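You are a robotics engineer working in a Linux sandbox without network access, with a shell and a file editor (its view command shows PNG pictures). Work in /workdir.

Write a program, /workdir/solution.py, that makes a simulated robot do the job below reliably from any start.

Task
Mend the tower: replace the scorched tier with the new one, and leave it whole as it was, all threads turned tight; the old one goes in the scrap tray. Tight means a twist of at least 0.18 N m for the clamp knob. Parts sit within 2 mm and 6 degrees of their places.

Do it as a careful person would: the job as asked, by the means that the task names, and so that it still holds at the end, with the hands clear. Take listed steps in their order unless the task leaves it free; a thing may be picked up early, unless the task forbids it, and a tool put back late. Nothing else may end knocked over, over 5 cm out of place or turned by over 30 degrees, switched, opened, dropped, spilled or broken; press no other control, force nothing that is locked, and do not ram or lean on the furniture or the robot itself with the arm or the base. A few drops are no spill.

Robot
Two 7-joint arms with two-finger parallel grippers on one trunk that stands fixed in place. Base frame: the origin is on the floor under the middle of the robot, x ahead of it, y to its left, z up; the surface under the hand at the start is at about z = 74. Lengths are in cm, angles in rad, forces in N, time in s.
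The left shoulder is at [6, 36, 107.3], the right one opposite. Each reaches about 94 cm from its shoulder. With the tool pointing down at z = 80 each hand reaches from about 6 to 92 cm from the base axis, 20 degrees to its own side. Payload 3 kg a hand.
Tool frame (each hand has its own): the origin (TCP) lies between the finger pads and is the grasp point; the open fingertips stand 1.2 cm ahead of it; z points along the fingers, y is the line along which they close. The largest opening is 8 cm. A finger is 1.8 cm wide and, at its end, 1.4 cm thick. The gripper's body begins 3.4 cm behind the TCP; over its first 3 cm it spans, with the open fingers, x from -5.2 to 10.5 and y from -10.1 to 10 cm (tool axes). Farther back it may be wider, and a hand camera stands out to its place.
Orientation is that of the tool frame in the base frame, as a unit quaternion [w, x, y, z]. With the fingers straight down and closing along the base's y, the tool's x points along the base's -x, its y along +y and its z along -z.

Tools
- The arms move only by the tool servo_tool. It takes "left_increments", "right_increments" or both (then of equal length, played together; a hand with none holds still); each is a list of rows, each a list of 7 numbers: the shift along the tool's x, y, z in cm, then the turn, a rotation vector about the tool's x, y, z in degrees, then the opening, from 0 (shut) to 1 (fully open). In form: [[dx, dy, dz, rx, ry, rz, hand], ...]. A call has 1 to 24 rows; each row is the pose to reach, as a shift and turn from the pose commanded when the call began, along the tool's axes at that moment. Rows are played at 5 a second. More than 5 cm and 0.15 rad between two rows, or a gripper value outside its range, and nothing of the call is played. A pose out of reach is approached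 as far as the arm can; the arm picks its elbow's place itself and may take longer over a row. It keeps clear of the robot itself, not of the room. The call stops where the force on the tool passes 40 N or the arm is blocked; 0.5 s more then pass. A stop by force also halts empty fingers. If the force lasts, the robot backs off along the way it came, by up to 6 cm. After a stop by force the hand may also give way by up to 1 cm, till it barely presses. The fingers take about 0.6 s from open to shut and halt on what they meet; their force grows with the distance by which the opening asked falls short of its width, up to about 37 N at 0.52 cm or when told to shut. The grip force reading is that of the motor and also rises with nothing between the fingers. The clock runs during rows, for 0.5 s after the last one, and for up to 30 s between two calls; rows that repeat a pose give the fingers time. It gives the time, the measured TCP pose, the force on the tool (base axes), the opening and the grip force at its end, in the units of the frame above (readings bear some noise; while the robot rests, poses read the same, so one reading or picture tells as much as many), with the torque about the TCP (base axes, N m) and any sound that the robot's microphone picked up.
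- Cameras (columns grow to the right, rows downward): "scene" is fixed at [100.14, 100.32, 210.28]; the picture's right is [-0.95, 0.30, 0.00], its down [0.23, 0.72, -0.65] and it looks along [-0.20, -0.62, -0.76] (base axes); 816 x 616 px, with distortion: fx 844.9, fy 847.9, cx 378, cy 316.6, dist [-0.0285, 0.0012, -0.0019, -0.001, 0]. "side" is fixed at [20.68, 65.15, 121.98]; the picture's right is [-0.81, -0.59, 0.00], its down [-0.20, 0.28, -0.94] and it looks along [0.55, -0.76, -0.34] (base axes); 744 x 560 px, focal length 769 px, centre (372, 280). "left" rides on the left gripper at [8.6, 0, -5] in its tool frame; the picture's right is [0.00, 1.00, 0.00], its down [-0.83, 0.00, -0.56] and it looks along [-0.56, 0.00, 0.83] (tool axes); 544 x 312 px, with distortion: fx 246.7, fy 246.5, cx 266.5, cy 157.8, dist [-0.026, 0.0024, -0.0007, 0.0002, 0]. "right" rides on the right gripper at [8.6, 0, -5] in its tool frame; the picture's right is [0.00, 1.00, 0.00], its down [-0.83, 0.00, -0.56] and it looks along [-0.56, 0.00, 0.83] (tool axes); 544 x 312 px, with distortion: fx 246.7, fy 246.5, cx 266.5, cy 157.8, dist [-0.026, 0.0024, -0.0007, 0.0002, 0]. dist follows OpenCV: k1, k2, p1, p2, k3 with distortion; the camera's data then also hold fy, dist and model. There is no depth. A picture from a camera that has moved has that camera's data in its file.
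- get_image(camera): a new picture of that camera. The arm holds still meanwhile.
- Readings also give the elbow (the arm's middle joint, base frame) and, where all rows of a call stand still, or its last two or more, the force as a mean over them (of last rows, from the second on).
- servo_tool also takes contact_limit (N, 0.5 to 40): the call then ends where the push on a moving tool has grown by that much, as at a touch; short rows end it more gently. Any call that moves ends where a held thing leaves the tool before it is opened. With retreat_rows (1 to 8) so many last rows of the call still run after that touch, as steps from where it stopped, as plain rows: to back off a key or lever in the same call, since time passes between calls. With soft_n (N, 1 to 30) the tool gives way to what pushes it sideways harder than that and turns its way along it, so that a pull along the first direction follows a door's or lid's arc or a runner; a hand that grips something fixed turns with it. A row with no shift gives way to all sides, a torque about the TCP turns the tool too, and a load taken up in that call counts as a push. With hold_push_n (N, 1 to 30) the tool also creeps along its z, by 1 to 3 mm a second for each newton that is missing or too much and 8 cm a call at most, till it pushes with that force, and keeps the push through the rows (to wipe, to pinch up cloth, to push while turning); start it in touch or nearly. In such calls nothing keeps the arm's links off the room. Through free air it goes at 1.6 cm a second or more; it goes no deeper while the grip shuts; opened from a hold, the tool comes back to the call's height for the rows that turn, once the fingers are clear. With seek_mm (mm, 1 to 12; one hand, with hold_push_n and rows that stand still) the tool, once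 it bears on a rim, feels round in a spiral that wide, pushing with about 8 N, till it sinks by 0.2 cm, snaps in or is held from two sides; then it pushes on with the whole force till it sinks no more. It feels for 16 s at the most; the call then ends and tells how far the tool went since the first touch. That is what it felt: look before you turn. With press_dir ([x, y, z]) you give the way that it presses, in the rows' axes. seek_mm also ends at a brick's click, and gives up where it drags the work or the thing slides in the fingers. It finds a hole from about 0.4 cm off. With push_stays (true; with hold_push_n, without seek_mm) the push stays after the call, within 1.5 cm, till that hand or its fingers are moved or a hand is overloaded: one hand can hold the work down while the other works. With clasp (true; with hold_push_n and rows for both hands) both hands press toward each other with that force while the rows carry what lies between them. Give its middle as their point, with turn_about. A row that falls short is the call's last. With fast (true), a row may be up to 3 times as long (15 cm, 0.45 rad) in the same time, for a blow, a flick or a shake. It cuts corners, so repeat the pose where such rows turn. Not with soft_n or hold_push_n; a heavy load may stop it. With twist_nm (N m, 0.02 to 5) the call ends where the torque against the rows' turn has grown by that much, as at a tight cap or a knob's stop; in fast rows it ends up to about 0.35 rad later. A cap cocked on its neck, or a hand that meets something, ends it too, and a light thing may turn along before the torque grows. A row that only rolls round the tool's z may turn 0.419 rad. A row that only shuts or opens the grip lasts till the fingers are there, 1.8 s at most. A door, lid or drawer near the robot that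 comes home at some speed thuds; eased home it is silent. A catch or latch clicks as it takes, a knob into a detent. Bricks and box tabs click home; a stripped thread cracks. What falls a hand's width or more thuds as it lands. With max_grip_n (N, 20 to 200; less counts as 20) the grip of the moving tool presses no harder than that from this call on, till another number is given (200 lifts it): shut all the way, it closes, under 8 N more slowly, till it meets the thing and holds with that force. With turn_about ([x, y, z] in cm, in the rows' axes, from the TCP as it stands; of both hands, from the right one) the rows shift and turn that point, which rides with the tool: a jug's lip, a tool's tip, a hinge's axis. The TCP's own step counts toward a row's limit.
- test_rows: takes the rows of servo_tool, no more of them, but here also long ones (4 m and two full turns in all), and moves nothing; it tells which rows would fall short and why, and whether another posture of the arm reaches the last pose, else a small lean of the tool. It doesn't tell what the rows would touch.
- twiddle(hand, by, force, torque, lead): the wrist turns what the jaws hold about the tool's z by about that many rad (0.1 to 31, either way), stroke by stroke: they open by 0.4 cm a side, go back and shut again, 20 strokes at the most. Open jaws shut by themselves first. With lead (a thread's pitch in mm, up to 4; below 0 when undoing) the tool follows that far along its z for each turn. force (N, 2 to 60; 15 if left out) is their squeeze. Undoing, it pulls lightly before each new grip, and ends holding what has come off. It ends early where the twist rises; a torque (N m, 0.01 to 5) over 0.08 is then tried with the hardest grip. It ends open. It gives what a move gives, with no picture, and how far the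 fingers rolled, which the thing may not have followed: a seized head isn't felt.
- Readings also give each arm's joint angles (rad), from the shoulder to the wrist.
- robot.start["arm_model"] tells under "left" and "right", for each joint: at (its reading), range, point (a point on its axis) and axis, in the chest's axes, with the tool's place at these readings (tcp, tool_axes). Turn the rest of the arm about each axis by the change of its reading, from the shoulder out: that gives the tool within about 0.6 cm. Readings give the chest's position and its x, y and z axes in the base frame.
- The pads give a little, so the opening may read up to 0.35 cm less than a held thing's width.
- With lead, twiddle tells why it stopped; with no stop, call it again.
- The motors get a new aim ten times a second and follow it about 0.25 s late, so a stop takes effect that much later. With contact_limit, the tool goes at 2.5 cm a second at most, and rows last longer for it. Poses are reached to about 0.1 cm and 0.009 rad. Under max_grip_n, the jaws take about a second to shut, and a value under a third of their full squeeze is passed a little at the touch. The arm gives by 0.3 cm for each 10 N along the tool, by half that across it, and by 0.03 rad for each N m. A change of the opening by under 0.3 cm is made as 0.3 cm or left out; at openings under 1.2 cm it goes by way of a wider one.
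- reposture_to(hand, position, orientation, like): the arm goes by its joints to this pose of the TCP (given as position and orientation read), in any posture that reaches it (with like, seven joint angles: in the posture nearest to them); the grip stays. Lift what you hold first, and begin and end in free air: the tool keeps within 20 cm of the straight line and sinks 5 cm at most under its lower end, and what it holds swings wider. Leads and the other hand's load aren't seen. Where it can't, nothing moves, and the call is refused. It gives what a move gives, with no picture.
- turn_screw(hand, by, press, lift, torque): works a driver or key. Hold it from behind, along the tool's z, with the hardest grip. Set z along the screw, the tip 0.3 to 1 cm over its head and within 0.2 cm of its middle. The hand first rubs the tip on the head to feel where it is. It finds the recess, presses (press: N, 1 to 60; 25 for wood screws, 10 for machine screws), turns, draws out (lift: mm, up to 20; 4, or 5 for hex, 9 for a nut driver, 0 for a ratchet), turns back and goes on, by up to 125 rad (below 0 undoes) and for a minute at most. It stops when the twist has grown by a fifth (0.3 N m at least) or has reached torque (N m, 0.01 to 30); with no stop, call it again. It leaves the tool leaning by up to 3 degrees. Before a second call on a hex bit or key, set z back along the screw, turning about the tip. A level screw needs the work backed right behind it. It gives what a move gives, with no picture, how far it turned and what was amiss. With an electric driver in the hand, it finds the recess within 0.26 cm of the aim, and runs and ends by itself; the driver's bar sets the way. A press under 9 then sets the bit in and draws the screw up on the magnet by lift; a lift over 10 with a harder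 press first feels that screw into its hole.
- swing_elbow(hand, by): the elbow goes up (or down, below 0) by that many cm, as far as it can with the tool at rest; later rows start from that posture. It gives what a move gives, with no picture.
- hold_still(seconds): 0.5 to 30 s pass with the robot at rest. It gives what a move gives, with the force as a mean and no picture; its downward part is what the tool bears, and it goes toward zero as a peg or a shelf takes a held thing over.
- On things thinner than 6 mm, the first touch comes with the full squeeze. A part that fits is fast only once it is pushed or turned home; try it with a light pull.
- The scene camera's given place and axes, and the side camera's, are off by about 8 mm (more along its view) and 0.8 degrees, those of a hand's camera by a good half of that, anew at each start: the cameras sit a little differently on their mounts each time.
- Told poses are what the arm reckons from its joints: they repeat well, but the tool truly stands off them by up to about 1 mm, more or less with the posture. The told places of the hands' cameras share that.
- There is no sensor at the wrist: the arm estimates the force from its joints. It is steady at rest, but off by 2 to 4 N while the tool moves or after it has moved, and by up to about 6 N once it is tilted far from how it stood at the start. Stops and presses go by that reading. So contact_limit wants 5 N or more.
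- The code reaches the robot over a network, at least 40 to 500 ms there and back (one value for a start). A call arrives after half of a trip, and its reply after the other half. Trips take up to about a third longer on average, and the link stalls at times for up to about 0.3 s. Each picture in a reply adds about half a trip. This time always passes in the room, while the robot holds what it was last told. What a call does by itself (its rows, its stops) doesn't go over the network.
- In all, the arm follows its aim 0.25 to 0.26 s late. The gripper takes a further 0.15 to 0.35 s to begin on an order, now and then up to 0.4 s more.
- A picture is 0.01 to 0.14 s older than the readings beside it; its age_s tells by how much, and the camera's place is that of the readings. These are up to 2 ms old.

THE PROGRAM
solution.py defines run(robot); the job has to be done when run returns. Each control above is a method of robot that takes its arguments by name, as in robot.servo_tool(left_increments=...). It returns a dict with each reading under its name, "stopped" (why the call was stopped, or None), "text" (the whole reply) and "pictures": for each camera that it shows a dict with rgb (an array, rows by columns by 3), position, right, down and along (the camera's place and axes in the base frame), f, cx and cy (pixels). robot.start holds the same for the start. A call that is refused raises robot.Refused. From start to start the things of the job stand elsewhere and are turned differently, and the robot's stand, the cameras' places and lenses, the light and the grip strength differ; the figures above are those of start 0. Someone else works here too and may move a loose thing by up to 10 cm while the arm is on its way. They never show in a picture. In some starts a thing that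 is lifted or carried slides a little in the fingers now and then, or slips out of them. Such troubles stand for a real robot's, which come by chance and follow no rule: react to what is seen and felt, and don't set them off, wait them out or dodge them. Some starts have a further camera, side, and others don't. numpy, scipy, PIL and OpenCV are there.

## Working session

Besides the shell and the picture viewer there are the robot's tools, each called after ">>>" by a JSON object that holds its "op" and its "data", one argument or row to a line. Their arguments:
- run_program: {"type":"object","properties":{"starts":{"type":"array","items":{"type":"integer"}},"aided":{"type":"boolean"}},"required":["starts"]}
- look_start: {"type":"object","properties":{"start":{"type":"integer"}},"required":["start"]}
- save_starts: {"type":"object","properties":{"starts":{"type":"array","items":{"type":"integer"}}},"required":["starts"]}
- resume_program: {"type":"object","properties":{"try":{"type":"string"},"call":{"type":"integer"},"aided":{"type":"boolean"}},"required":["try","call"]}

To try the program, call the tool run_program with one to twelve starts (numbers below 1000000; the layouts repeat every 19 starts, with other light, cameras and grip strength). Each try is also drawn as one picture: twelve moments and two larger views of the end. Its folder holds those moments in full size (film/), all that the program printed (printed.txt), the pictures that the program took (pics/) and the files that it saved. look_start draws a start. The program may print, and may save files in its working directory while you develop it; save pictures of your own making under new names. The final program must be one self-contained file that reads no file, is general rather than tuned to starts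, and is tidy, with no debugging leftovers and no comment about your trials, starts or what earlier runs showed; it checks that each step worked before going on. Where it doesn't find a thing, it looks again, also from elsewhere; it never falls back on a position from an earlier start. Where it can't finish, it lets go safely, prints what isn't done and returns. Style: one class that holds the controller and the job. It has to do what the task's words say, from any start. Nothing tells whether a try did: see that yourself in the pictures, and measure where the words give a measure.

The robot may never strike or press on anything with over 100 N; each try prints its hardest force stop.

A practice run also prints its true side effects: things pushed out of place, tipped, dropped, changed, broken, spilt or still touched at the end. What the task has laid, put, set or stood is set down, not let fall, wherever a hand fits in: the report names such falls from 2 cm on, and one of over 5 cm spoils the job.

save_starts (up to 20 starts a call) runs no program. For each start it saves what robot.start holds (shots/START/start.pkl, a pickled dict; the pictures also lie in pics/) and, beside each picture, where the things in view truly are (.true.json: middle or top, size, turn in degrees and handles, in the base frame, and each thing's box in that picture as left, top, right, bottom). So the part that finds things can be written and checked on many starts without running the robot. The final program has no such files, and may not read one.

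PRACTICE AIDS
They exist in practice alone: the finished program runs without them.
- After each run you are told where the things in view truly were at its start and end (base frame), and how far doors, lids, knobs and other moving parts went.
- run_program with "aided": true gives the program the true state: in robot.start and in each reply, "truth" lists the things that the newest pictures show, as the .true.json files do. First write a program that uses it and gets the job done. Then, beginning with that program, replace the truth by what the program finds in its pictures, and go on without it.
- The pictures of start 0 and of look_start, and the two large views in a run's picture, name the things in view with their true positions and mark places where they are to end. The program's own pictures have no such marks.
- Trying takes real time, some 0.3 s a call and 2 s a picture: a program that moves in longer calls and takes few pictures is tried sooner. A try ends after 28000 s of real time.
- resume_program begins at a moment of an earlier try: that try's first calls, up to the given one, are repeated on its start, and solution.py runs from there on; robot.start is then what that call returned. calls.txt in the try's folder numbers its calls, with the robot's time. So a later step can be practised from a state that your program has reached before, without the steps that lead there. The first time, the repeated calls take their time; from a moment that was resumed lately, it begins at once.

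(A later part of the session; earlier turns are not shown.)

```bash
cd /workdir; ls -la; ls src; cat src/a_geom.py
```

```text
total 80
drwxr-xr-x  9 agent agent 4096 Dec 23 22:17 .
drwxr-xr-x 22 root  root  4096 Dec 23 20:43 ..
drwxr-xr-x  2 agent agent 4096 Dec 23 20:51 __pycache__
-rw-r--r--  1 agent agent 2197 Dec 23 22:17 colstat.py
-rw-r--r--  1 agent agent  677 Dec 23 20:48 dump.py
-rw-r--r--  1 agent agent  904 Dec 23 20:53 handgrid.py
-rw-r--r--  1 agent agent  314 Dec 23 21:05 layouts.py
-rw-r--r--  1 agent agent 4414 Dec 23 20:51 lib.py
-rw-r--r--  1 agent agent  684 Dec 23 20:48 mont.py
-rw-r--r--  1 agent agent 1038 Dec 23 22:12 ortho.py
drwxr-xr-x  2 agent agent 4096 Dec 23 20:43 pics
-rw-r--r--  1 agent agent  832 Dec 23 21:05 reach.py
drwxr-xr-x 14 agent agent 4096 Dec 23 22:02 runs
drwxr-xr-x 40 agent agent 4096 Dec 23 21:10 shots
-rw-r--r--  1 agent agent 1214 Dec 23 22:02 solution.py
drwxr-xr-x  2 agent agent 4096 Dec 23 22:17 src
drwxr-xr-x  3 agent agent 4096 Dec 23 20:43 start0
drwxr-xr-x  2 agent agent 4096 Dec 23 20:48 v
a_geom.py
"""Mend the socket tower: swap the scorched tier for the new one and clamp the tower again.

Lengths are in cm. A hand's stance is (x, y, z, heading, pitch), the angles in degrees: the
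fingers point along the heading, pitched down from level, and close along a level line.
"""
from functools import lru_cache
from itertools import product
from types import SimpleNamespace

import cv2
import numpy as np
from scipy import ndimage
from scipy.spatial import ConvexHull
from scipy.spatial.transform import Rotation

TABLE = 74.0
UP = np.array([0.0, 0.0, 1.0])

# How far each part raises the one that sits on it.
RISE = {"foot": 2.0, "scorched": 3.6, "new": 3.6, "socket": 3.6, "charger": 2.4, "lid": 1.3,
        "knob": 2.4, "tray": 2.4}
ROD_TIP = 14.0
BOSS = 0.5

MAT, ORANGE, BLUE, GREY, DARK, WHITE, GOLD, BLACK, RED, BURNT, UNKNOWN = range(11)

D = dict(half=2.7, rad=0.8, ch=0.1, boss=1.95, bossr=0.45, dot=1.25, dotr=0.25, hole=0.52, pw=1.75, ph=1.45, pz=1.8,
         pr=0.45, usb=0.95, usbw=0.62, usbh=0.27, usbz=1.15, lch=0.2, lhole=0.55, fr=1.6, ft=1.5, fch=0.3, fh=6.0,
         neck=0.95, neckh=1.2, head=1.47, kch=0.2, trayr=1.4, trayb=0.5)


def frame(position=(0, 0, 0), turn=(0, 0, 0)):
    """A 4 x 4 pose from a position and a rotation vector in degrees."""
    pose = np.eye(4)
    pose[:3, :3] = Rotation.from_rotvec(turn, degrees=True).as_matrix()
    pose[:3, 3] = position
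    return pose


def apply(pose, points):
    return points @ pose[:3, :3].T + pose[:3, 3]


def unit(vectors):
    return vectors / np.maximum(np.linalg.norm(vectors, axis=-1, keepdims=True), 1e-9)


def outline(half, radius, z=0.0):
    """The corners of a level, rounded rectangle."""
    angles = (np.arange(4)[:, None] + np.linspace(0, 1, 5)) * np.pi / 2
    centres = np.array([[1, 1], [-1, 1], [-1, -1], [1, -1]]) * (np.asarray(half) - radius)
    xy = centres[:, None] + radius * np.stack([np.cos(angles), np.sin(angles)], -1)
    return np.c_[xy.reshape(-1, 2), np.full(20, z)]


def prism(half, radius, low, high, chamfer=0.0):
    return np.r_[outline(half, radius, low), outline(half, radius, high - chamfer),
                 outline(np.asarray(half) - chamfer, radius - chamfer, high)]


def box(xs, ys, zs):
    return np.array(list(product(xs, ys, zs)), float)


def shapes_of(name):
    """A part's convex solids (corners, paint) and flat marks (pose, half size, radius, paint)."""
    rise, sides = RISE[name], [frame(turn=90 * k * UP) for k in range(4)]
    if name == "tray":
        return [(np.r_[outline((7.5 - D['trayb'], 6 - D['trayb']), D['trayr'] - D['trayb']), outline((7.5, 6), D['trayr'], rise)], RED)], []
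    if name == "knob":
        return [(prism(D['neck'], D['neck'], 0, D['neckh']), WHITE), (prism(D['head'], D['head'], D['neckh'], rise, D['kch']), WHITE)], []
    if name == "lid":
        return [(prism(D['half'], D['rad'], 0, rise, D['lch']), DARK)], [(frame(rise * UP), D['lhole'], D['lhole'], BLACK)]
    boss = (prism(D['boss'], D['bossr'], rise, rise + BOSS), DARK)
    if name == "foot":
        return [(prism(D['fh'], D['fr'], 0, D['ft'], D['fch']), DARK), (prism(2.7, 0.8, D['ft'], rise), DARK), boss,
                (prism(0.3, 0.3, rise, ROD_TIP), UNKNOWN)], []
    top = frame((rise + BOSS) * UP)
    marks = [(top, D['hole'], D['hole'], BLACK)]
    for side in sides:
        face = side @ frame((D['half'], 0, 0), (0, 90, 0))
        marks.append((side @ top @ frame((D['dot'], 0, 0)), D['dotr'], D['dotr'], GOLD))
        if name == "charger":
            marks += [(face @ frame((-D['usbz'], y, 0)), (D['usbh'], D['usbw']), 0.05, BLUE) for y in (-D['usb'], D['usb'])]
        else:
            marks.append((face @ frame((-D['pz'], 0, 0)), (D['ph'], D['pw']), D['pr'], BURNT if name == "scorched" else WHITE))
    paint = {"socket": BLUE, "charger": GREY}.get(name, ORANGE)
    return [(prism(D['half'], D['rad'], 0, rise, D['ch']), paint), boss], marks


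def spread(start, end, spacing):
    """Points spread evenly along a line, none at its ends."""
    count = max(1, round(np.linalg.norm(end - start) / spacing))
    return start + (np.arange(count)[:, None] + 0.5) / count * (end - start)


def make_model(solids, marks=()):
    """What the eye needs of a shape: its faces' planes, points on its edges and on its skin."""
    model = SimpleNamespace(solids=[], marks=[], corners=np.vstack([c for c, _ in solids]))
    edges, triangles, normals, owners = [], [], [], []

    def add_edge(start, end, left, right):
        if np.linalg.norm(end - start) > 1e-6:
            edges.extend(np.r_[p, unit(end - start), left, right] for p in spread(start, end, 0.35))

    for corners, paint in solids:
        hull = ConvexHull(corners)
        centre = (corners.min(0) + corners.max(0)) / 2
        model.solids.append((np.unique(hull.equations.round(5), axis=0), paint, centre,
                             np.linalg.norm(corners - centre, axis=1).max()))
        for i, (simplex, neighbours) in enumerate(zip(hull.simplices, hull.neighbors)):
            triangles.append(corners[simplex])
            normals.append(hull.equations[i, :3])
            owners.append(paint)
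            for k, j in enumerate(neighbours):
                if j > i and hull.equations[i, :3] @ hull.equations[j, :3] < 0.999:
                    add_edge(*corners[np.delete(simplex, k)], *hull.equations[[i, j], :3])
    for pose, half, radius, paint in marks:
        model.marks.append((np.linalg.inv(pose), np.asarray(half) - radius, radius, paint))
        rim = apply(pose, outline(half, radius))
        for start, end in zip(rim, np.roll(rim, 1, 0)):
            add_edge(start, end, pose[:3, 2], -pose[:3, 2])
    model.edges = np.array(edges)

    rng, triangles = np.random.default_rng(0), np.array(triangles)
    area = np.linalg.norm(np.cross(*(triangles[:, 1:] - triangles[:, :1]).transpose(1, 0, 2)), axis=1)
    picks = rng.choice(len(area), 1200, p=area / area.sum())
    points = np.einsum("nk,nkd->nd", rng.dirichlet(np.ones(3), len(picks)), triangles[picks])
    normals, paints = np.array(normals)[picks], paint_marks(model, points, np.array(owners)[picks])
    bare = paints != UNKNOWN
    for planes, *_ in model.solids:
        bare &= ((points + 0.05 * normals) @ planes[:, :3].T + planes[:, 3]).max(1) > 0
    model.skin = points[bare], normals[bare], paints[bare]
    model.centre = (model.corners.min(0) + model.corners.max(0)) / 2
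    model.radius = np.linalg.norm(model.corners - model.centre, axis=1).max()
    return model


def paint_marks(model, points, paints):
    for inverse, core, radius, paint in model.marks:
        local = apply(inverse, points)
        outside = np.linalg.norm(np.maximum(np.abs(local[:, :2]) - core, 0), axis=1)
        paints = np.where((np.abs(local[:, 2]) < 0.02) & (outside < radius), paint, paints)
    return paints


@lru_cache(maxsize=None)
def model_of(parts):
    """The model of these parts, stacked from the bottom up."""
    solids, marks, level = [], [], 0.0
    for name in parts:
        own_solids, own_marks = shapes_of(name)
        solids += [(corners + level * UP, paint) for corners, paint in own_solids]
        marks += [(frame(level * UP) @ pose, *rest) for pose, *rest in own_marks]
        level += RISE[name]
    return make_model(solids, marks)


@lru_cache(maxsize=None)
def finger_model():
    """The finger on the tool's +y side, with its pad at y = 0."""
    shank = np.r_[box((-1.1, 1.1), (0.5, 1.6), [-0.3]), box((-1.2, 1.2), (0.6, 2.9), [-3.4])]
    return make_model([(box((-1.0, 1.0), (0.0, 1.55), (-0.8, 1.3)), UNKNOWN), (shank, UNKNOWN)])


def cast(scene, origin, rays):
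    """How far each ray goes among the (model, pose) pairs, and the paint that it meets."""
    depths, paints = np.full(len(rays), np.inf), np.full(len(rays), MAT)
    for model, pose in scene:
        start, ways = apply(np.linalg.inv(pose), origin), rays @ pose[:3, :3]
        met = np.zeros(len(rays), bool)
        for planes, paint, centre, radius in model.solids:
            near = np.flatnonzero(np.linalg.norm(np.cross(ways, centre - start), axis=1) < radius)
            slope = ways[near] @ planes[:, :3].T + 1e-12
            reach = -(planes[:, :3] @ start + planes[:, 3]) / slope
            enter = np.where(slope < 0, reach, -np.inf).max(1)
            leave = np.where(slope > 0, reach, np.inf).min(1)
            hit = (enter > 0) & (enter < leave) & (enter < depths[near])
            depths[near[hit]], paints[near[hit]], met[near[hit]] = enter[hit], paint, True
        paints[met] = paint_marks(model, start + ways[met] * depths[met, None], paints[met])
    return depths, paints


def project(view, points):
    """Pixels of points in the base frame; far outside the picture for those behind the lens."""
    local = (points - view.pose[:3, 3]) @ view.pose[:3, :3]
    depth = np.maximum(local[..., 2], 1e-3)
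    x, y = np.clip(local[..., 0] / depth, -2, 2), np.clip(local[..., 1] / depth, -2, 2)
    k1, k2, p1, p2, k3 = view.dist
    r = x * x + y * y
    gain = 1 + r * (k1 + r * (k2 + r * k3))
    return view.centre + view.focal * np.stack([x * gain + 2 * p1 * x * y + p2 * (r + 2 * x * x),
                                                y * gain + 2 * p2 * x * y + p1 * (r + 2 * y * y)], -1)


def rays_through(view, pixels):
    flat = cv2.undistortPoints(((pixels - view.centre) / view.focal)[:, None], np.eye(3), view.dist)
    return unit(np.c_[flat[:, 0], np.ones(len(flat))]) @ view.pose[:3, :3].T


def sample(image, pixels):
    """The image at these pixels, a two-dimensional array of them."""
    return cv2.remap(image, pixels.astype(np.float32), None, cv2.INTER_LINEAR,
                     borderMode=cv2.BORDER_REPLICATE)
```

```bash
cd /workdir; cat lib.py; cat layouts.py; cat colstat.py; cat mont.py; cat solution.py
```

```text
import numpy as np, cv2, pickle, time
from scipy.spatial.transform import Rotation as Rot
np.set_printoptions(precision=3,suppress=True,linewidth=200)
def q2R(q): return Rot.from_quat([q[1],q[2],q[3],q[0]]).as_matrix()
def R2q(R):
    q=Rot.from_matrix(R).as_quat(); return [float(q[3]),float(q[0]),float(q[1]),float(q[2])]
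def side_R(az,pitch):
    """tool z heads along azimuth az (deg), pitched down by pitch (deg), camera up"""
    a,p=np.radians(az),np.radians(pitch)
    z=np.array([np.cos(a)*np.cos(p),np.sin(a)*np.cos(p),-np.sin(p)])
    x=np.array([np.cos(a)*np.sin(p),np.sin(a)*np.sin(p),np.cos(p)])
    return np.c_[x,np.cross(z,x),z]
def down_R(az):
    """tool down, camera looks toward azimuth az"""
    return side_R(az+180,90)
class Arm:
    def __init__(s,m,chest):
        s.at=np.array(m['at']); s.ax=np.array(m['axis'],float); s.ax/=np.linalg.norm(s.ax,axis=1)[:,None]
        s.pt=np.array(m['point'])+chest; s.rng=np.array(m['range']); s.tcp=np.array(m['tcp'])+chest
        s.R0=Rot.from_matrix(np.array(m['tool_axes']).T).as_matrix()
    def fk(s,q,full=False):
        R=np.eye(3);t=np.zeros(3);P=[];A=[]
        for i in range(7):
            P.append(R@s.pt[i]+t);A.append(R@s.ax[i])
            Ri=Rot.from_rotvec(s.ax[i]*(q[i]-s.at[i])).as_matrix()
            t=t+R@(s.pt[i]-Ri@s.pt[i]);R=R@Ri
        p=R@s.tcp+t
        if full: return p,R@s.R0,np.array(P),np.array(A)
        return p,R@s.R0
    def ik(s,p,R,q0,it=60):
        q=np.array(q0,float);mid=s.rng.mean(1);half=(s.rng[:,1]-s.rng[:,0])/2
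        for k in range(it):
            pp,RR,P,A=s.fk(q,True)
            e=np.r_[(p-pp)/30,Rot.from_matrix(R@RR.T).as_rotvec()]
            J=np.r_[np.cross(A,pp-P).T/30,A.T]
            Ji=J.T@np.linalg.inv(J@J.T+1e-3*np.eye(6))
            u=(q-mid)/half
            g=-0.6*u**7 if k<it-8 else np.zeros(7)
            dq=Ji@e+(np.eye(7)-Ji@J)@g
            dq*=min(1,0.4/max(1e-9,np.abs(dq).max()))
            q=np.clip(q+dq,s.rng[:,0],s.rng[:,1])
        pp,RR=s.fk(q)
        return q,np.linalg.norm(p-pp)+30*np.linalg.norm(Rot.from_matrix(R@RR.T).as_rotvec())
    def margin(s,q): return min((q-s.rng[:,0]).min(),(s.rng[:,1]-q).min())
class Bot:
    def __init__(s,robot):
        s.r=robot;s.last=robot.start;s.open={h:min(1,robot.start[h+'_opening']/8) for h in('left','right')};s.n=0;s.truth={}
        s.take(robot.start)
    def take(s,rep):
        if 'left_position' in rep: s.last=rep
        for t in rep.get('truth',[]) or []:
            if 'centre' in t: s.truth[t['name']]=t
        return rep
    def pose(s,h): return np.array(s.last[h+'_position'],float),q2R(s.last[h+'_orientation'])
    def show(s,h,tag=''):
        l=s.last;print(f"[{l['time']:.1f}] {tag} {h} p",l[h+'_position'],'F',l[h+'_ft_force'],'T',l[h+'_torque'],'o',l[h+'_opening'],'g',l[h+'_finger_force'],'q',l[h+'_joint angles'],'stop',l['stopped'])
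    def rows(s,h,p,R=None,o=None,step=3.0,rstep=0.12,hold=0):
        p0,R0=s.pose(h)
        R=R0 if R is None else R
        d=R0.T@(np.array(p,float)-p0);rv=Rot.from_matrix(R0.T@R).as_rotvec()
        n=max(1,int(np.ceil(max(np.linalg.norm(d)/step,np.linalg.norm(rv)/rstep))))
        if o is not None: s.open[h]=o
        rows=[[*map(float,d*k/n),*map(float,np.degrees(rv)*k/n),s.open[h]] for k in range(1,n+1)]
        return rows+[rows[-1]]*hold
    def move(s,h,p,R=None,o=None,step=3.0,rstep=0.12,hold=0,**kw):
        for _ in range(8):
            rows=s.rows(h,p,R,o,step,rstep,hold)
            rep=s.take(s.r.servo_tool(**{h+'_increments':rows[:24]},**kw))
            if len(rows)<=24 or rep['stopped']: break
        return rep
    def grip(s,h,o,n=1,**kw):
        s.open[h]=o
        return s.take(s.r.servo_tool(**{h+'_increments':[[0,0,0,0,0,0,o]]*n},**kw))
    def pic(s,cam,name=None):
        rep=s.take(s.r.get_image(camera=cam));p=rep['pictures'][cam]
        if name:
            pickle.dump(dict(p,readings={k:v for k,v in s.last.items() if k not in('pictures',)},truth=rep.get('truth')),open(name+'.pkl','wb'))
            cv2.imwrite(name+'.png',p['rgb'][...,::-1])
        return p
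def project(c,P):
    P=np.asarray(P,float)-c['position']
    z=P@c['along'];x=P@c['right']/z;y=P@c['down']/z
    if 'dist' in c:
        k1,k2,p1,p2,k3=c['dist'];r=x*x+y*y;g=1+k1*r+k2*r*r+k3*r**3
        x,y=x*g+2*p1*x*y+p2*(r+2*x*x),y*g+p1*(r+2*y*y)+2*p2*x*y
    return np.stack([c['cx']+c['f']*x,c['cy']+c.get('fy',c['f'])*y],-1)
import pickle,json,glob,numpy as np
def truth(s):
    seen={}
    for f in glob.glob(f'/workdir/shots/{s}/pics/*.true.json'):
        for t in json.load(open(f))['things']:
            if 'centre' in t: seen[t['name']]=t
    return seen
def start(s): return pickle.load(open(f'/workdir/shots/{s}/start.pkl','rb'))
exec(open('src/a_geom.py').read())
from layouts import *
np.set_printoptions(precision=2,suppress=True,linewidth=200)
def mkview(p):
    T=np.eye(4);T[:3,:3]=Rotation.from_matrix(np.c_[p['right'],p['down'],p['along']]).as_matrix();T[:3,3]=p['position']
    return SimpleNamespace(pose=T,dist=np.array(p.get('dist',np.zeros(5)),float),centre=np.array([p['cx'],p['cy']]),focal=np.array([p['f'],p.get('fy',p['f'])]),rgb=p['rgb'])
def tpose(t): return frame([*t['centre'][:2],t['foot_top_z'][0]],t['yaw']*UP)
if __name__=='__main__':
  names='MAT ORANGE BLUE GREY DARK WHITE GOLD BLACK RED BURNT'.split()
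  S={k:[] for k in range(10)};raw=[]
  for s in range(38):
    d=start(s);t={**truth(s%19),**truth(s%19+19)}
    scene=[(model_of(('foot','scorched','socket','charger','lid','knob')),tpose(t['tower foot'])),(model_of(('new',)),tpose(t['new tier'])),(model_of(('tray',)),tpose(t['scrap tray']))]
    for cam in('left','right'):
        v=mkview(d['pictures'][cam]);H,W=v.rgb.shape[:2]
        px=np.stack(np.meshgrid(np.arange(W),np.arange(235)),-1).reshape(-1,2).astype(float)
        rays=rays_through(v,px);dep,pt=cast(scene,v.pose[:3,3],rays);pt=pt.reshape(235,W)
        G=v.pose[:3,3]+rays*((74-v.pose[2,3])/rays[:,2])[:,None]
        ok=((G[:,0]>42)&(G[:,0]<76)&(G[:,1]>-38)&(G[:,1]<30)).reshape(235,W)
        im=v.rgb[:235].astype(float)
        g=(im[...,1]>1.2*im[...,0])&(im[...,1]>im[...,2])
        mat=np.median(im[g],0);raw.append(mat)
        f=np.log(im+10);f=np.stack([f.mean(-1)-np.log(mat+10).mean(),f[...,0]-f[...,1],f[...,2]-f[...,1]],-1)
        for k in range(10):
            m=ndimage.binary_erosion(pt==k,iterations=3)
            if k==0:m&=ok
            if m.sum()>8: S[k].append((np.median(f[m],0),np.log(mat[0]+10)-np.log(mat[1]+10),np.log(mat[2]+10)-np.log(mat[1]+10),1.48*np.median(abs(f[m]-np.median(f[m],0)),0),np.median(im[m],0)))
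  print(np.percentile(raw,[0,10,50,90,100],axis=0))
  for k in S:
    if not S[k]: continue
    a=np.array([x[0] for x in S[k]]);b=a-np.array([[0,x[1],x[2]] for x in S[k]])
    print(names[k],len(a),np.median(a,0),a.std(0),'wb',np.median(b,0),b.std(0),'within',np.mean([x[3] for x in S[k]],0),np.median([x[4] for x in S[k]],0))
import sys,cv2,numpy as np
def mont(ims,cols,size=None):
    h=max(i.shape[0] for i in ims); w=max(i.shape[1] for i in ims)
    rows=(len(ims)+cols-1)//cols
    M=np.zeros((rows*h,cols*w,3),np.uint8)
    for k,i in enumerate(ims):
        M[(k//cols)*h:(k//cols)*h+i.shape[0],(k%cols)*w:(k%cols)*w+i.shape[1]]=i
    return M
if __name__=='__main__':
    out,cols,sc=sys.argv[1],int(sys.argv[2]),float(sys.argv[3])
    ims=[]
    for f in sys.argv[4:]:
        i=cv2.imread(f); i=cv2.resize(i,None,fx=sc,fy=sc,interpolation=cv2.INTER_AREA if sc<1 else cv2.INTER_CUBIC)
        cv2.putText(i,f[-28:],(3,12),0,0.4,(0,255,255),1)
        ims.append(i)
    cv2.imwrite(out,mont(ims,cols))
import sys,os
sys.path.insert(0,'/workdir')
from lib import *
def run(robot):
    b=Bot(robot);h='left';T0=time.time();b.open[h]=0.31
    def tr(tag):
        l=b.last;t=b.truth['clamp knob'];f=b.truth['tower foot']
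        print(tag,'%.0f'%(l['time']),l[h+'_position'],l[h+'_ft_force'],l[h+'_torque'][2],l[h+'_opening'],l[h+'_joint angles'][6],(l['stopped'] or '')[:80],t['centre'],t['yaw'],t['tilt'],f['centre'][:2],f['yaw'],[x[-60:] for x in l['text'].split('\n') if not x.startswith(('left','right_','chest','time','stopped'))] or '')
    b.pic('side');b.open[h]=0.48;p,R=b.pose(h)
    b.move(h,p,down_R(-45));b.move(h,p,down_R(70));tr('re')
    A=252;n=11
    for i in range(5):
        dz=0.07
        rows=[[0,0,0,0,0,0,0.31]]+[[0,0,dz*k/n,0,0,A*k/n,0.31] for k in range(1,n+1)]
        rep=b.take(robot.servo_tool(left_increments=rows,twist_nm=0.3));tr('st')
        if rep['stopped']: break
        rows=[[0,0,0,0,0,0,0.48]]+[[0,0,0,0,0,-A*k/n,0.48] for k in range(1,n+1)]
        rep=b.take(robot.servo_tool(left_increments=rows))
    for tq in(0.12,0.2,0.3,0.4,0.5,0.7):
        b.take(robot.twiddle(hand=h,by=9 if tq<0.15 else 1.2,force=20,lead=1.0,torque=tq));tr('tw%.2f'%tq);print(b.last['stopped'])
```

View /workdir/start0/pics/000_scene.png

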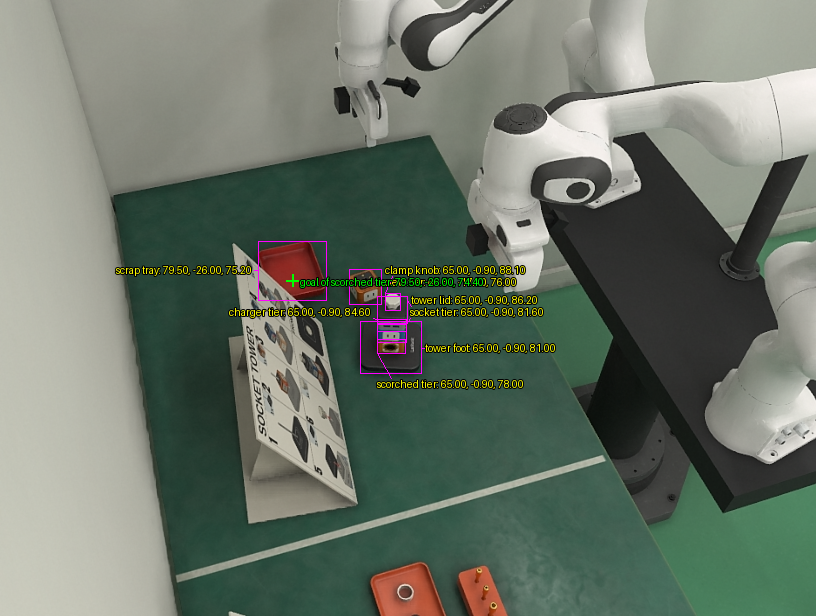

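```bash
cd /workdir; ls runs/008_start8 runs/009_start8 runs/004_start8; python3 mont.py v/m.png 3 1 runs/008_start8/a{0,1,2,3,4,6,8,9}.png runs/008_start8/b{0,1,3,4,6,7,8,9}.png runs/009_start8/b4.png runs/009_start8/b6.png; cat shots/8/pics/*scene*.true.json | head -c 4000
```

```text
runs/004_start8:
calls.txt
film
film.png
k0.pkl
k0.png
k1.pkl
k1.png
k2.pkl
k2.png
k3.pkl
k3.png
k4.pkl
k4.png
pics
printed.txt
solution.py

runs/008_start8:
a0.pkl
a0.png
a1.pkl
a1.png
a2.pkl
a2.png
a3.pkl
a3.png
a4.pkl
a4.png
a5.pkl
a5.png
a6.pkl
a6.png
a7.pkl
a7.png
a8.pkl
a8.png
a9.pkl
a9.png
b0.pkl
b0.png
b1.pkl
b1.png
b2.pkl
b2.png
b3.pkl
b3.png
b4.pkl
b4.png
b5.pkl
b5.png
b6.pkl
b6.png
b7.pkl
b7.png
b8.pkl
b8.png
b9.pkl
b9.png
calls.txt
film
film.png
pics
printed.txt
solution.py

runs/009_start8:
b4.pkl
b4.png
b5.pkl
b5.png
b6.pkl
b6.png
b7.pkl
b7.png
b8.pkl
b8.png
b9.pkl
b9.png
c0.pkl
c0.png
c1.pkl
c1.png
c2.pkl
c2.png
c3.pkl
c3.png
c4.pkl
c4.png
calls.txt
film
film.png
pics
printed.txt
solution.py
{"time_s": 0.0, "things": [{"name": "tower foot", "centre": [64.8, 20.1, 81.0], "size": [12.0, 12.0, 14.0], "yaw": -94.0, "tilt": 0, "foot_top_z": [74.0, 88.0], "box": [329, 422, 437, 517]}, {"name": "new tier", "centre": [64.0, -4.8, 76.0], "size": [5.4, 5.4, 4.1], "yaw": -19.0, "tilt": 0, "foot_top_z": [74.0, 78.1], "box": [347, 283, 395, 334]}, {"name": "socket tier", "centre": [64.8, 20.1, 81.6], "size": [5.4, 5.4, 4.1], "yaw": -94.0, "tilt": 0, "foot_top_z": [79.6, 83.7], "box": [356, 438, 408, 463]}, {"name": "charger tier", "centre": [64.8, 20.1, 84.6], "size": [5.4, 5.4, 2.9], "yaw": -94.0, "tilt": 0, "foot_top_z": [83.2, 86.1], "box": [355, 425, 408, 443]}, {"name": "tower lid", "centre": [64.8, 20.1, 86.2], "size": [5.4, 5.4, 1.3], "yaw": -94.0, "tilt": 0, "foot_top_z": [85.6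, 86.9], "box": [355, 381, 408, 429]}, {"name": "clamp knob", "centre": [64.8, 20.1, 88.1], "size": [3.0, 3.0, 2.4], "yaw": -94.0, "tilt": 0, "foot_top_z": [86.9, 89.3], "box": [367, 376, 395, 408]}, {"name": "scorched tier", "centre": [64.8, 20.1, 78.0], "size": [5.4, 5.4, 4.1], "yaw": -94.0, "tilt": 0, "foot_top_z": [76.0, 80.1], "box": [357, 458, 407, 481]}, {"name": "scrap tray", "top": [79.5, -16.0, 74.4], "size": [13.8, 10.8], "yaw": -90.0}, {"name": "scrap tray", "centre": [79.5, -16.0, 75.2], "size": [15.0, 12.0, 2.4], "yaw": -90.0, "tilt": 0, "foot_top_z": [74.0, 76.4], "box": [215, 225, 301, 306]}]}
```

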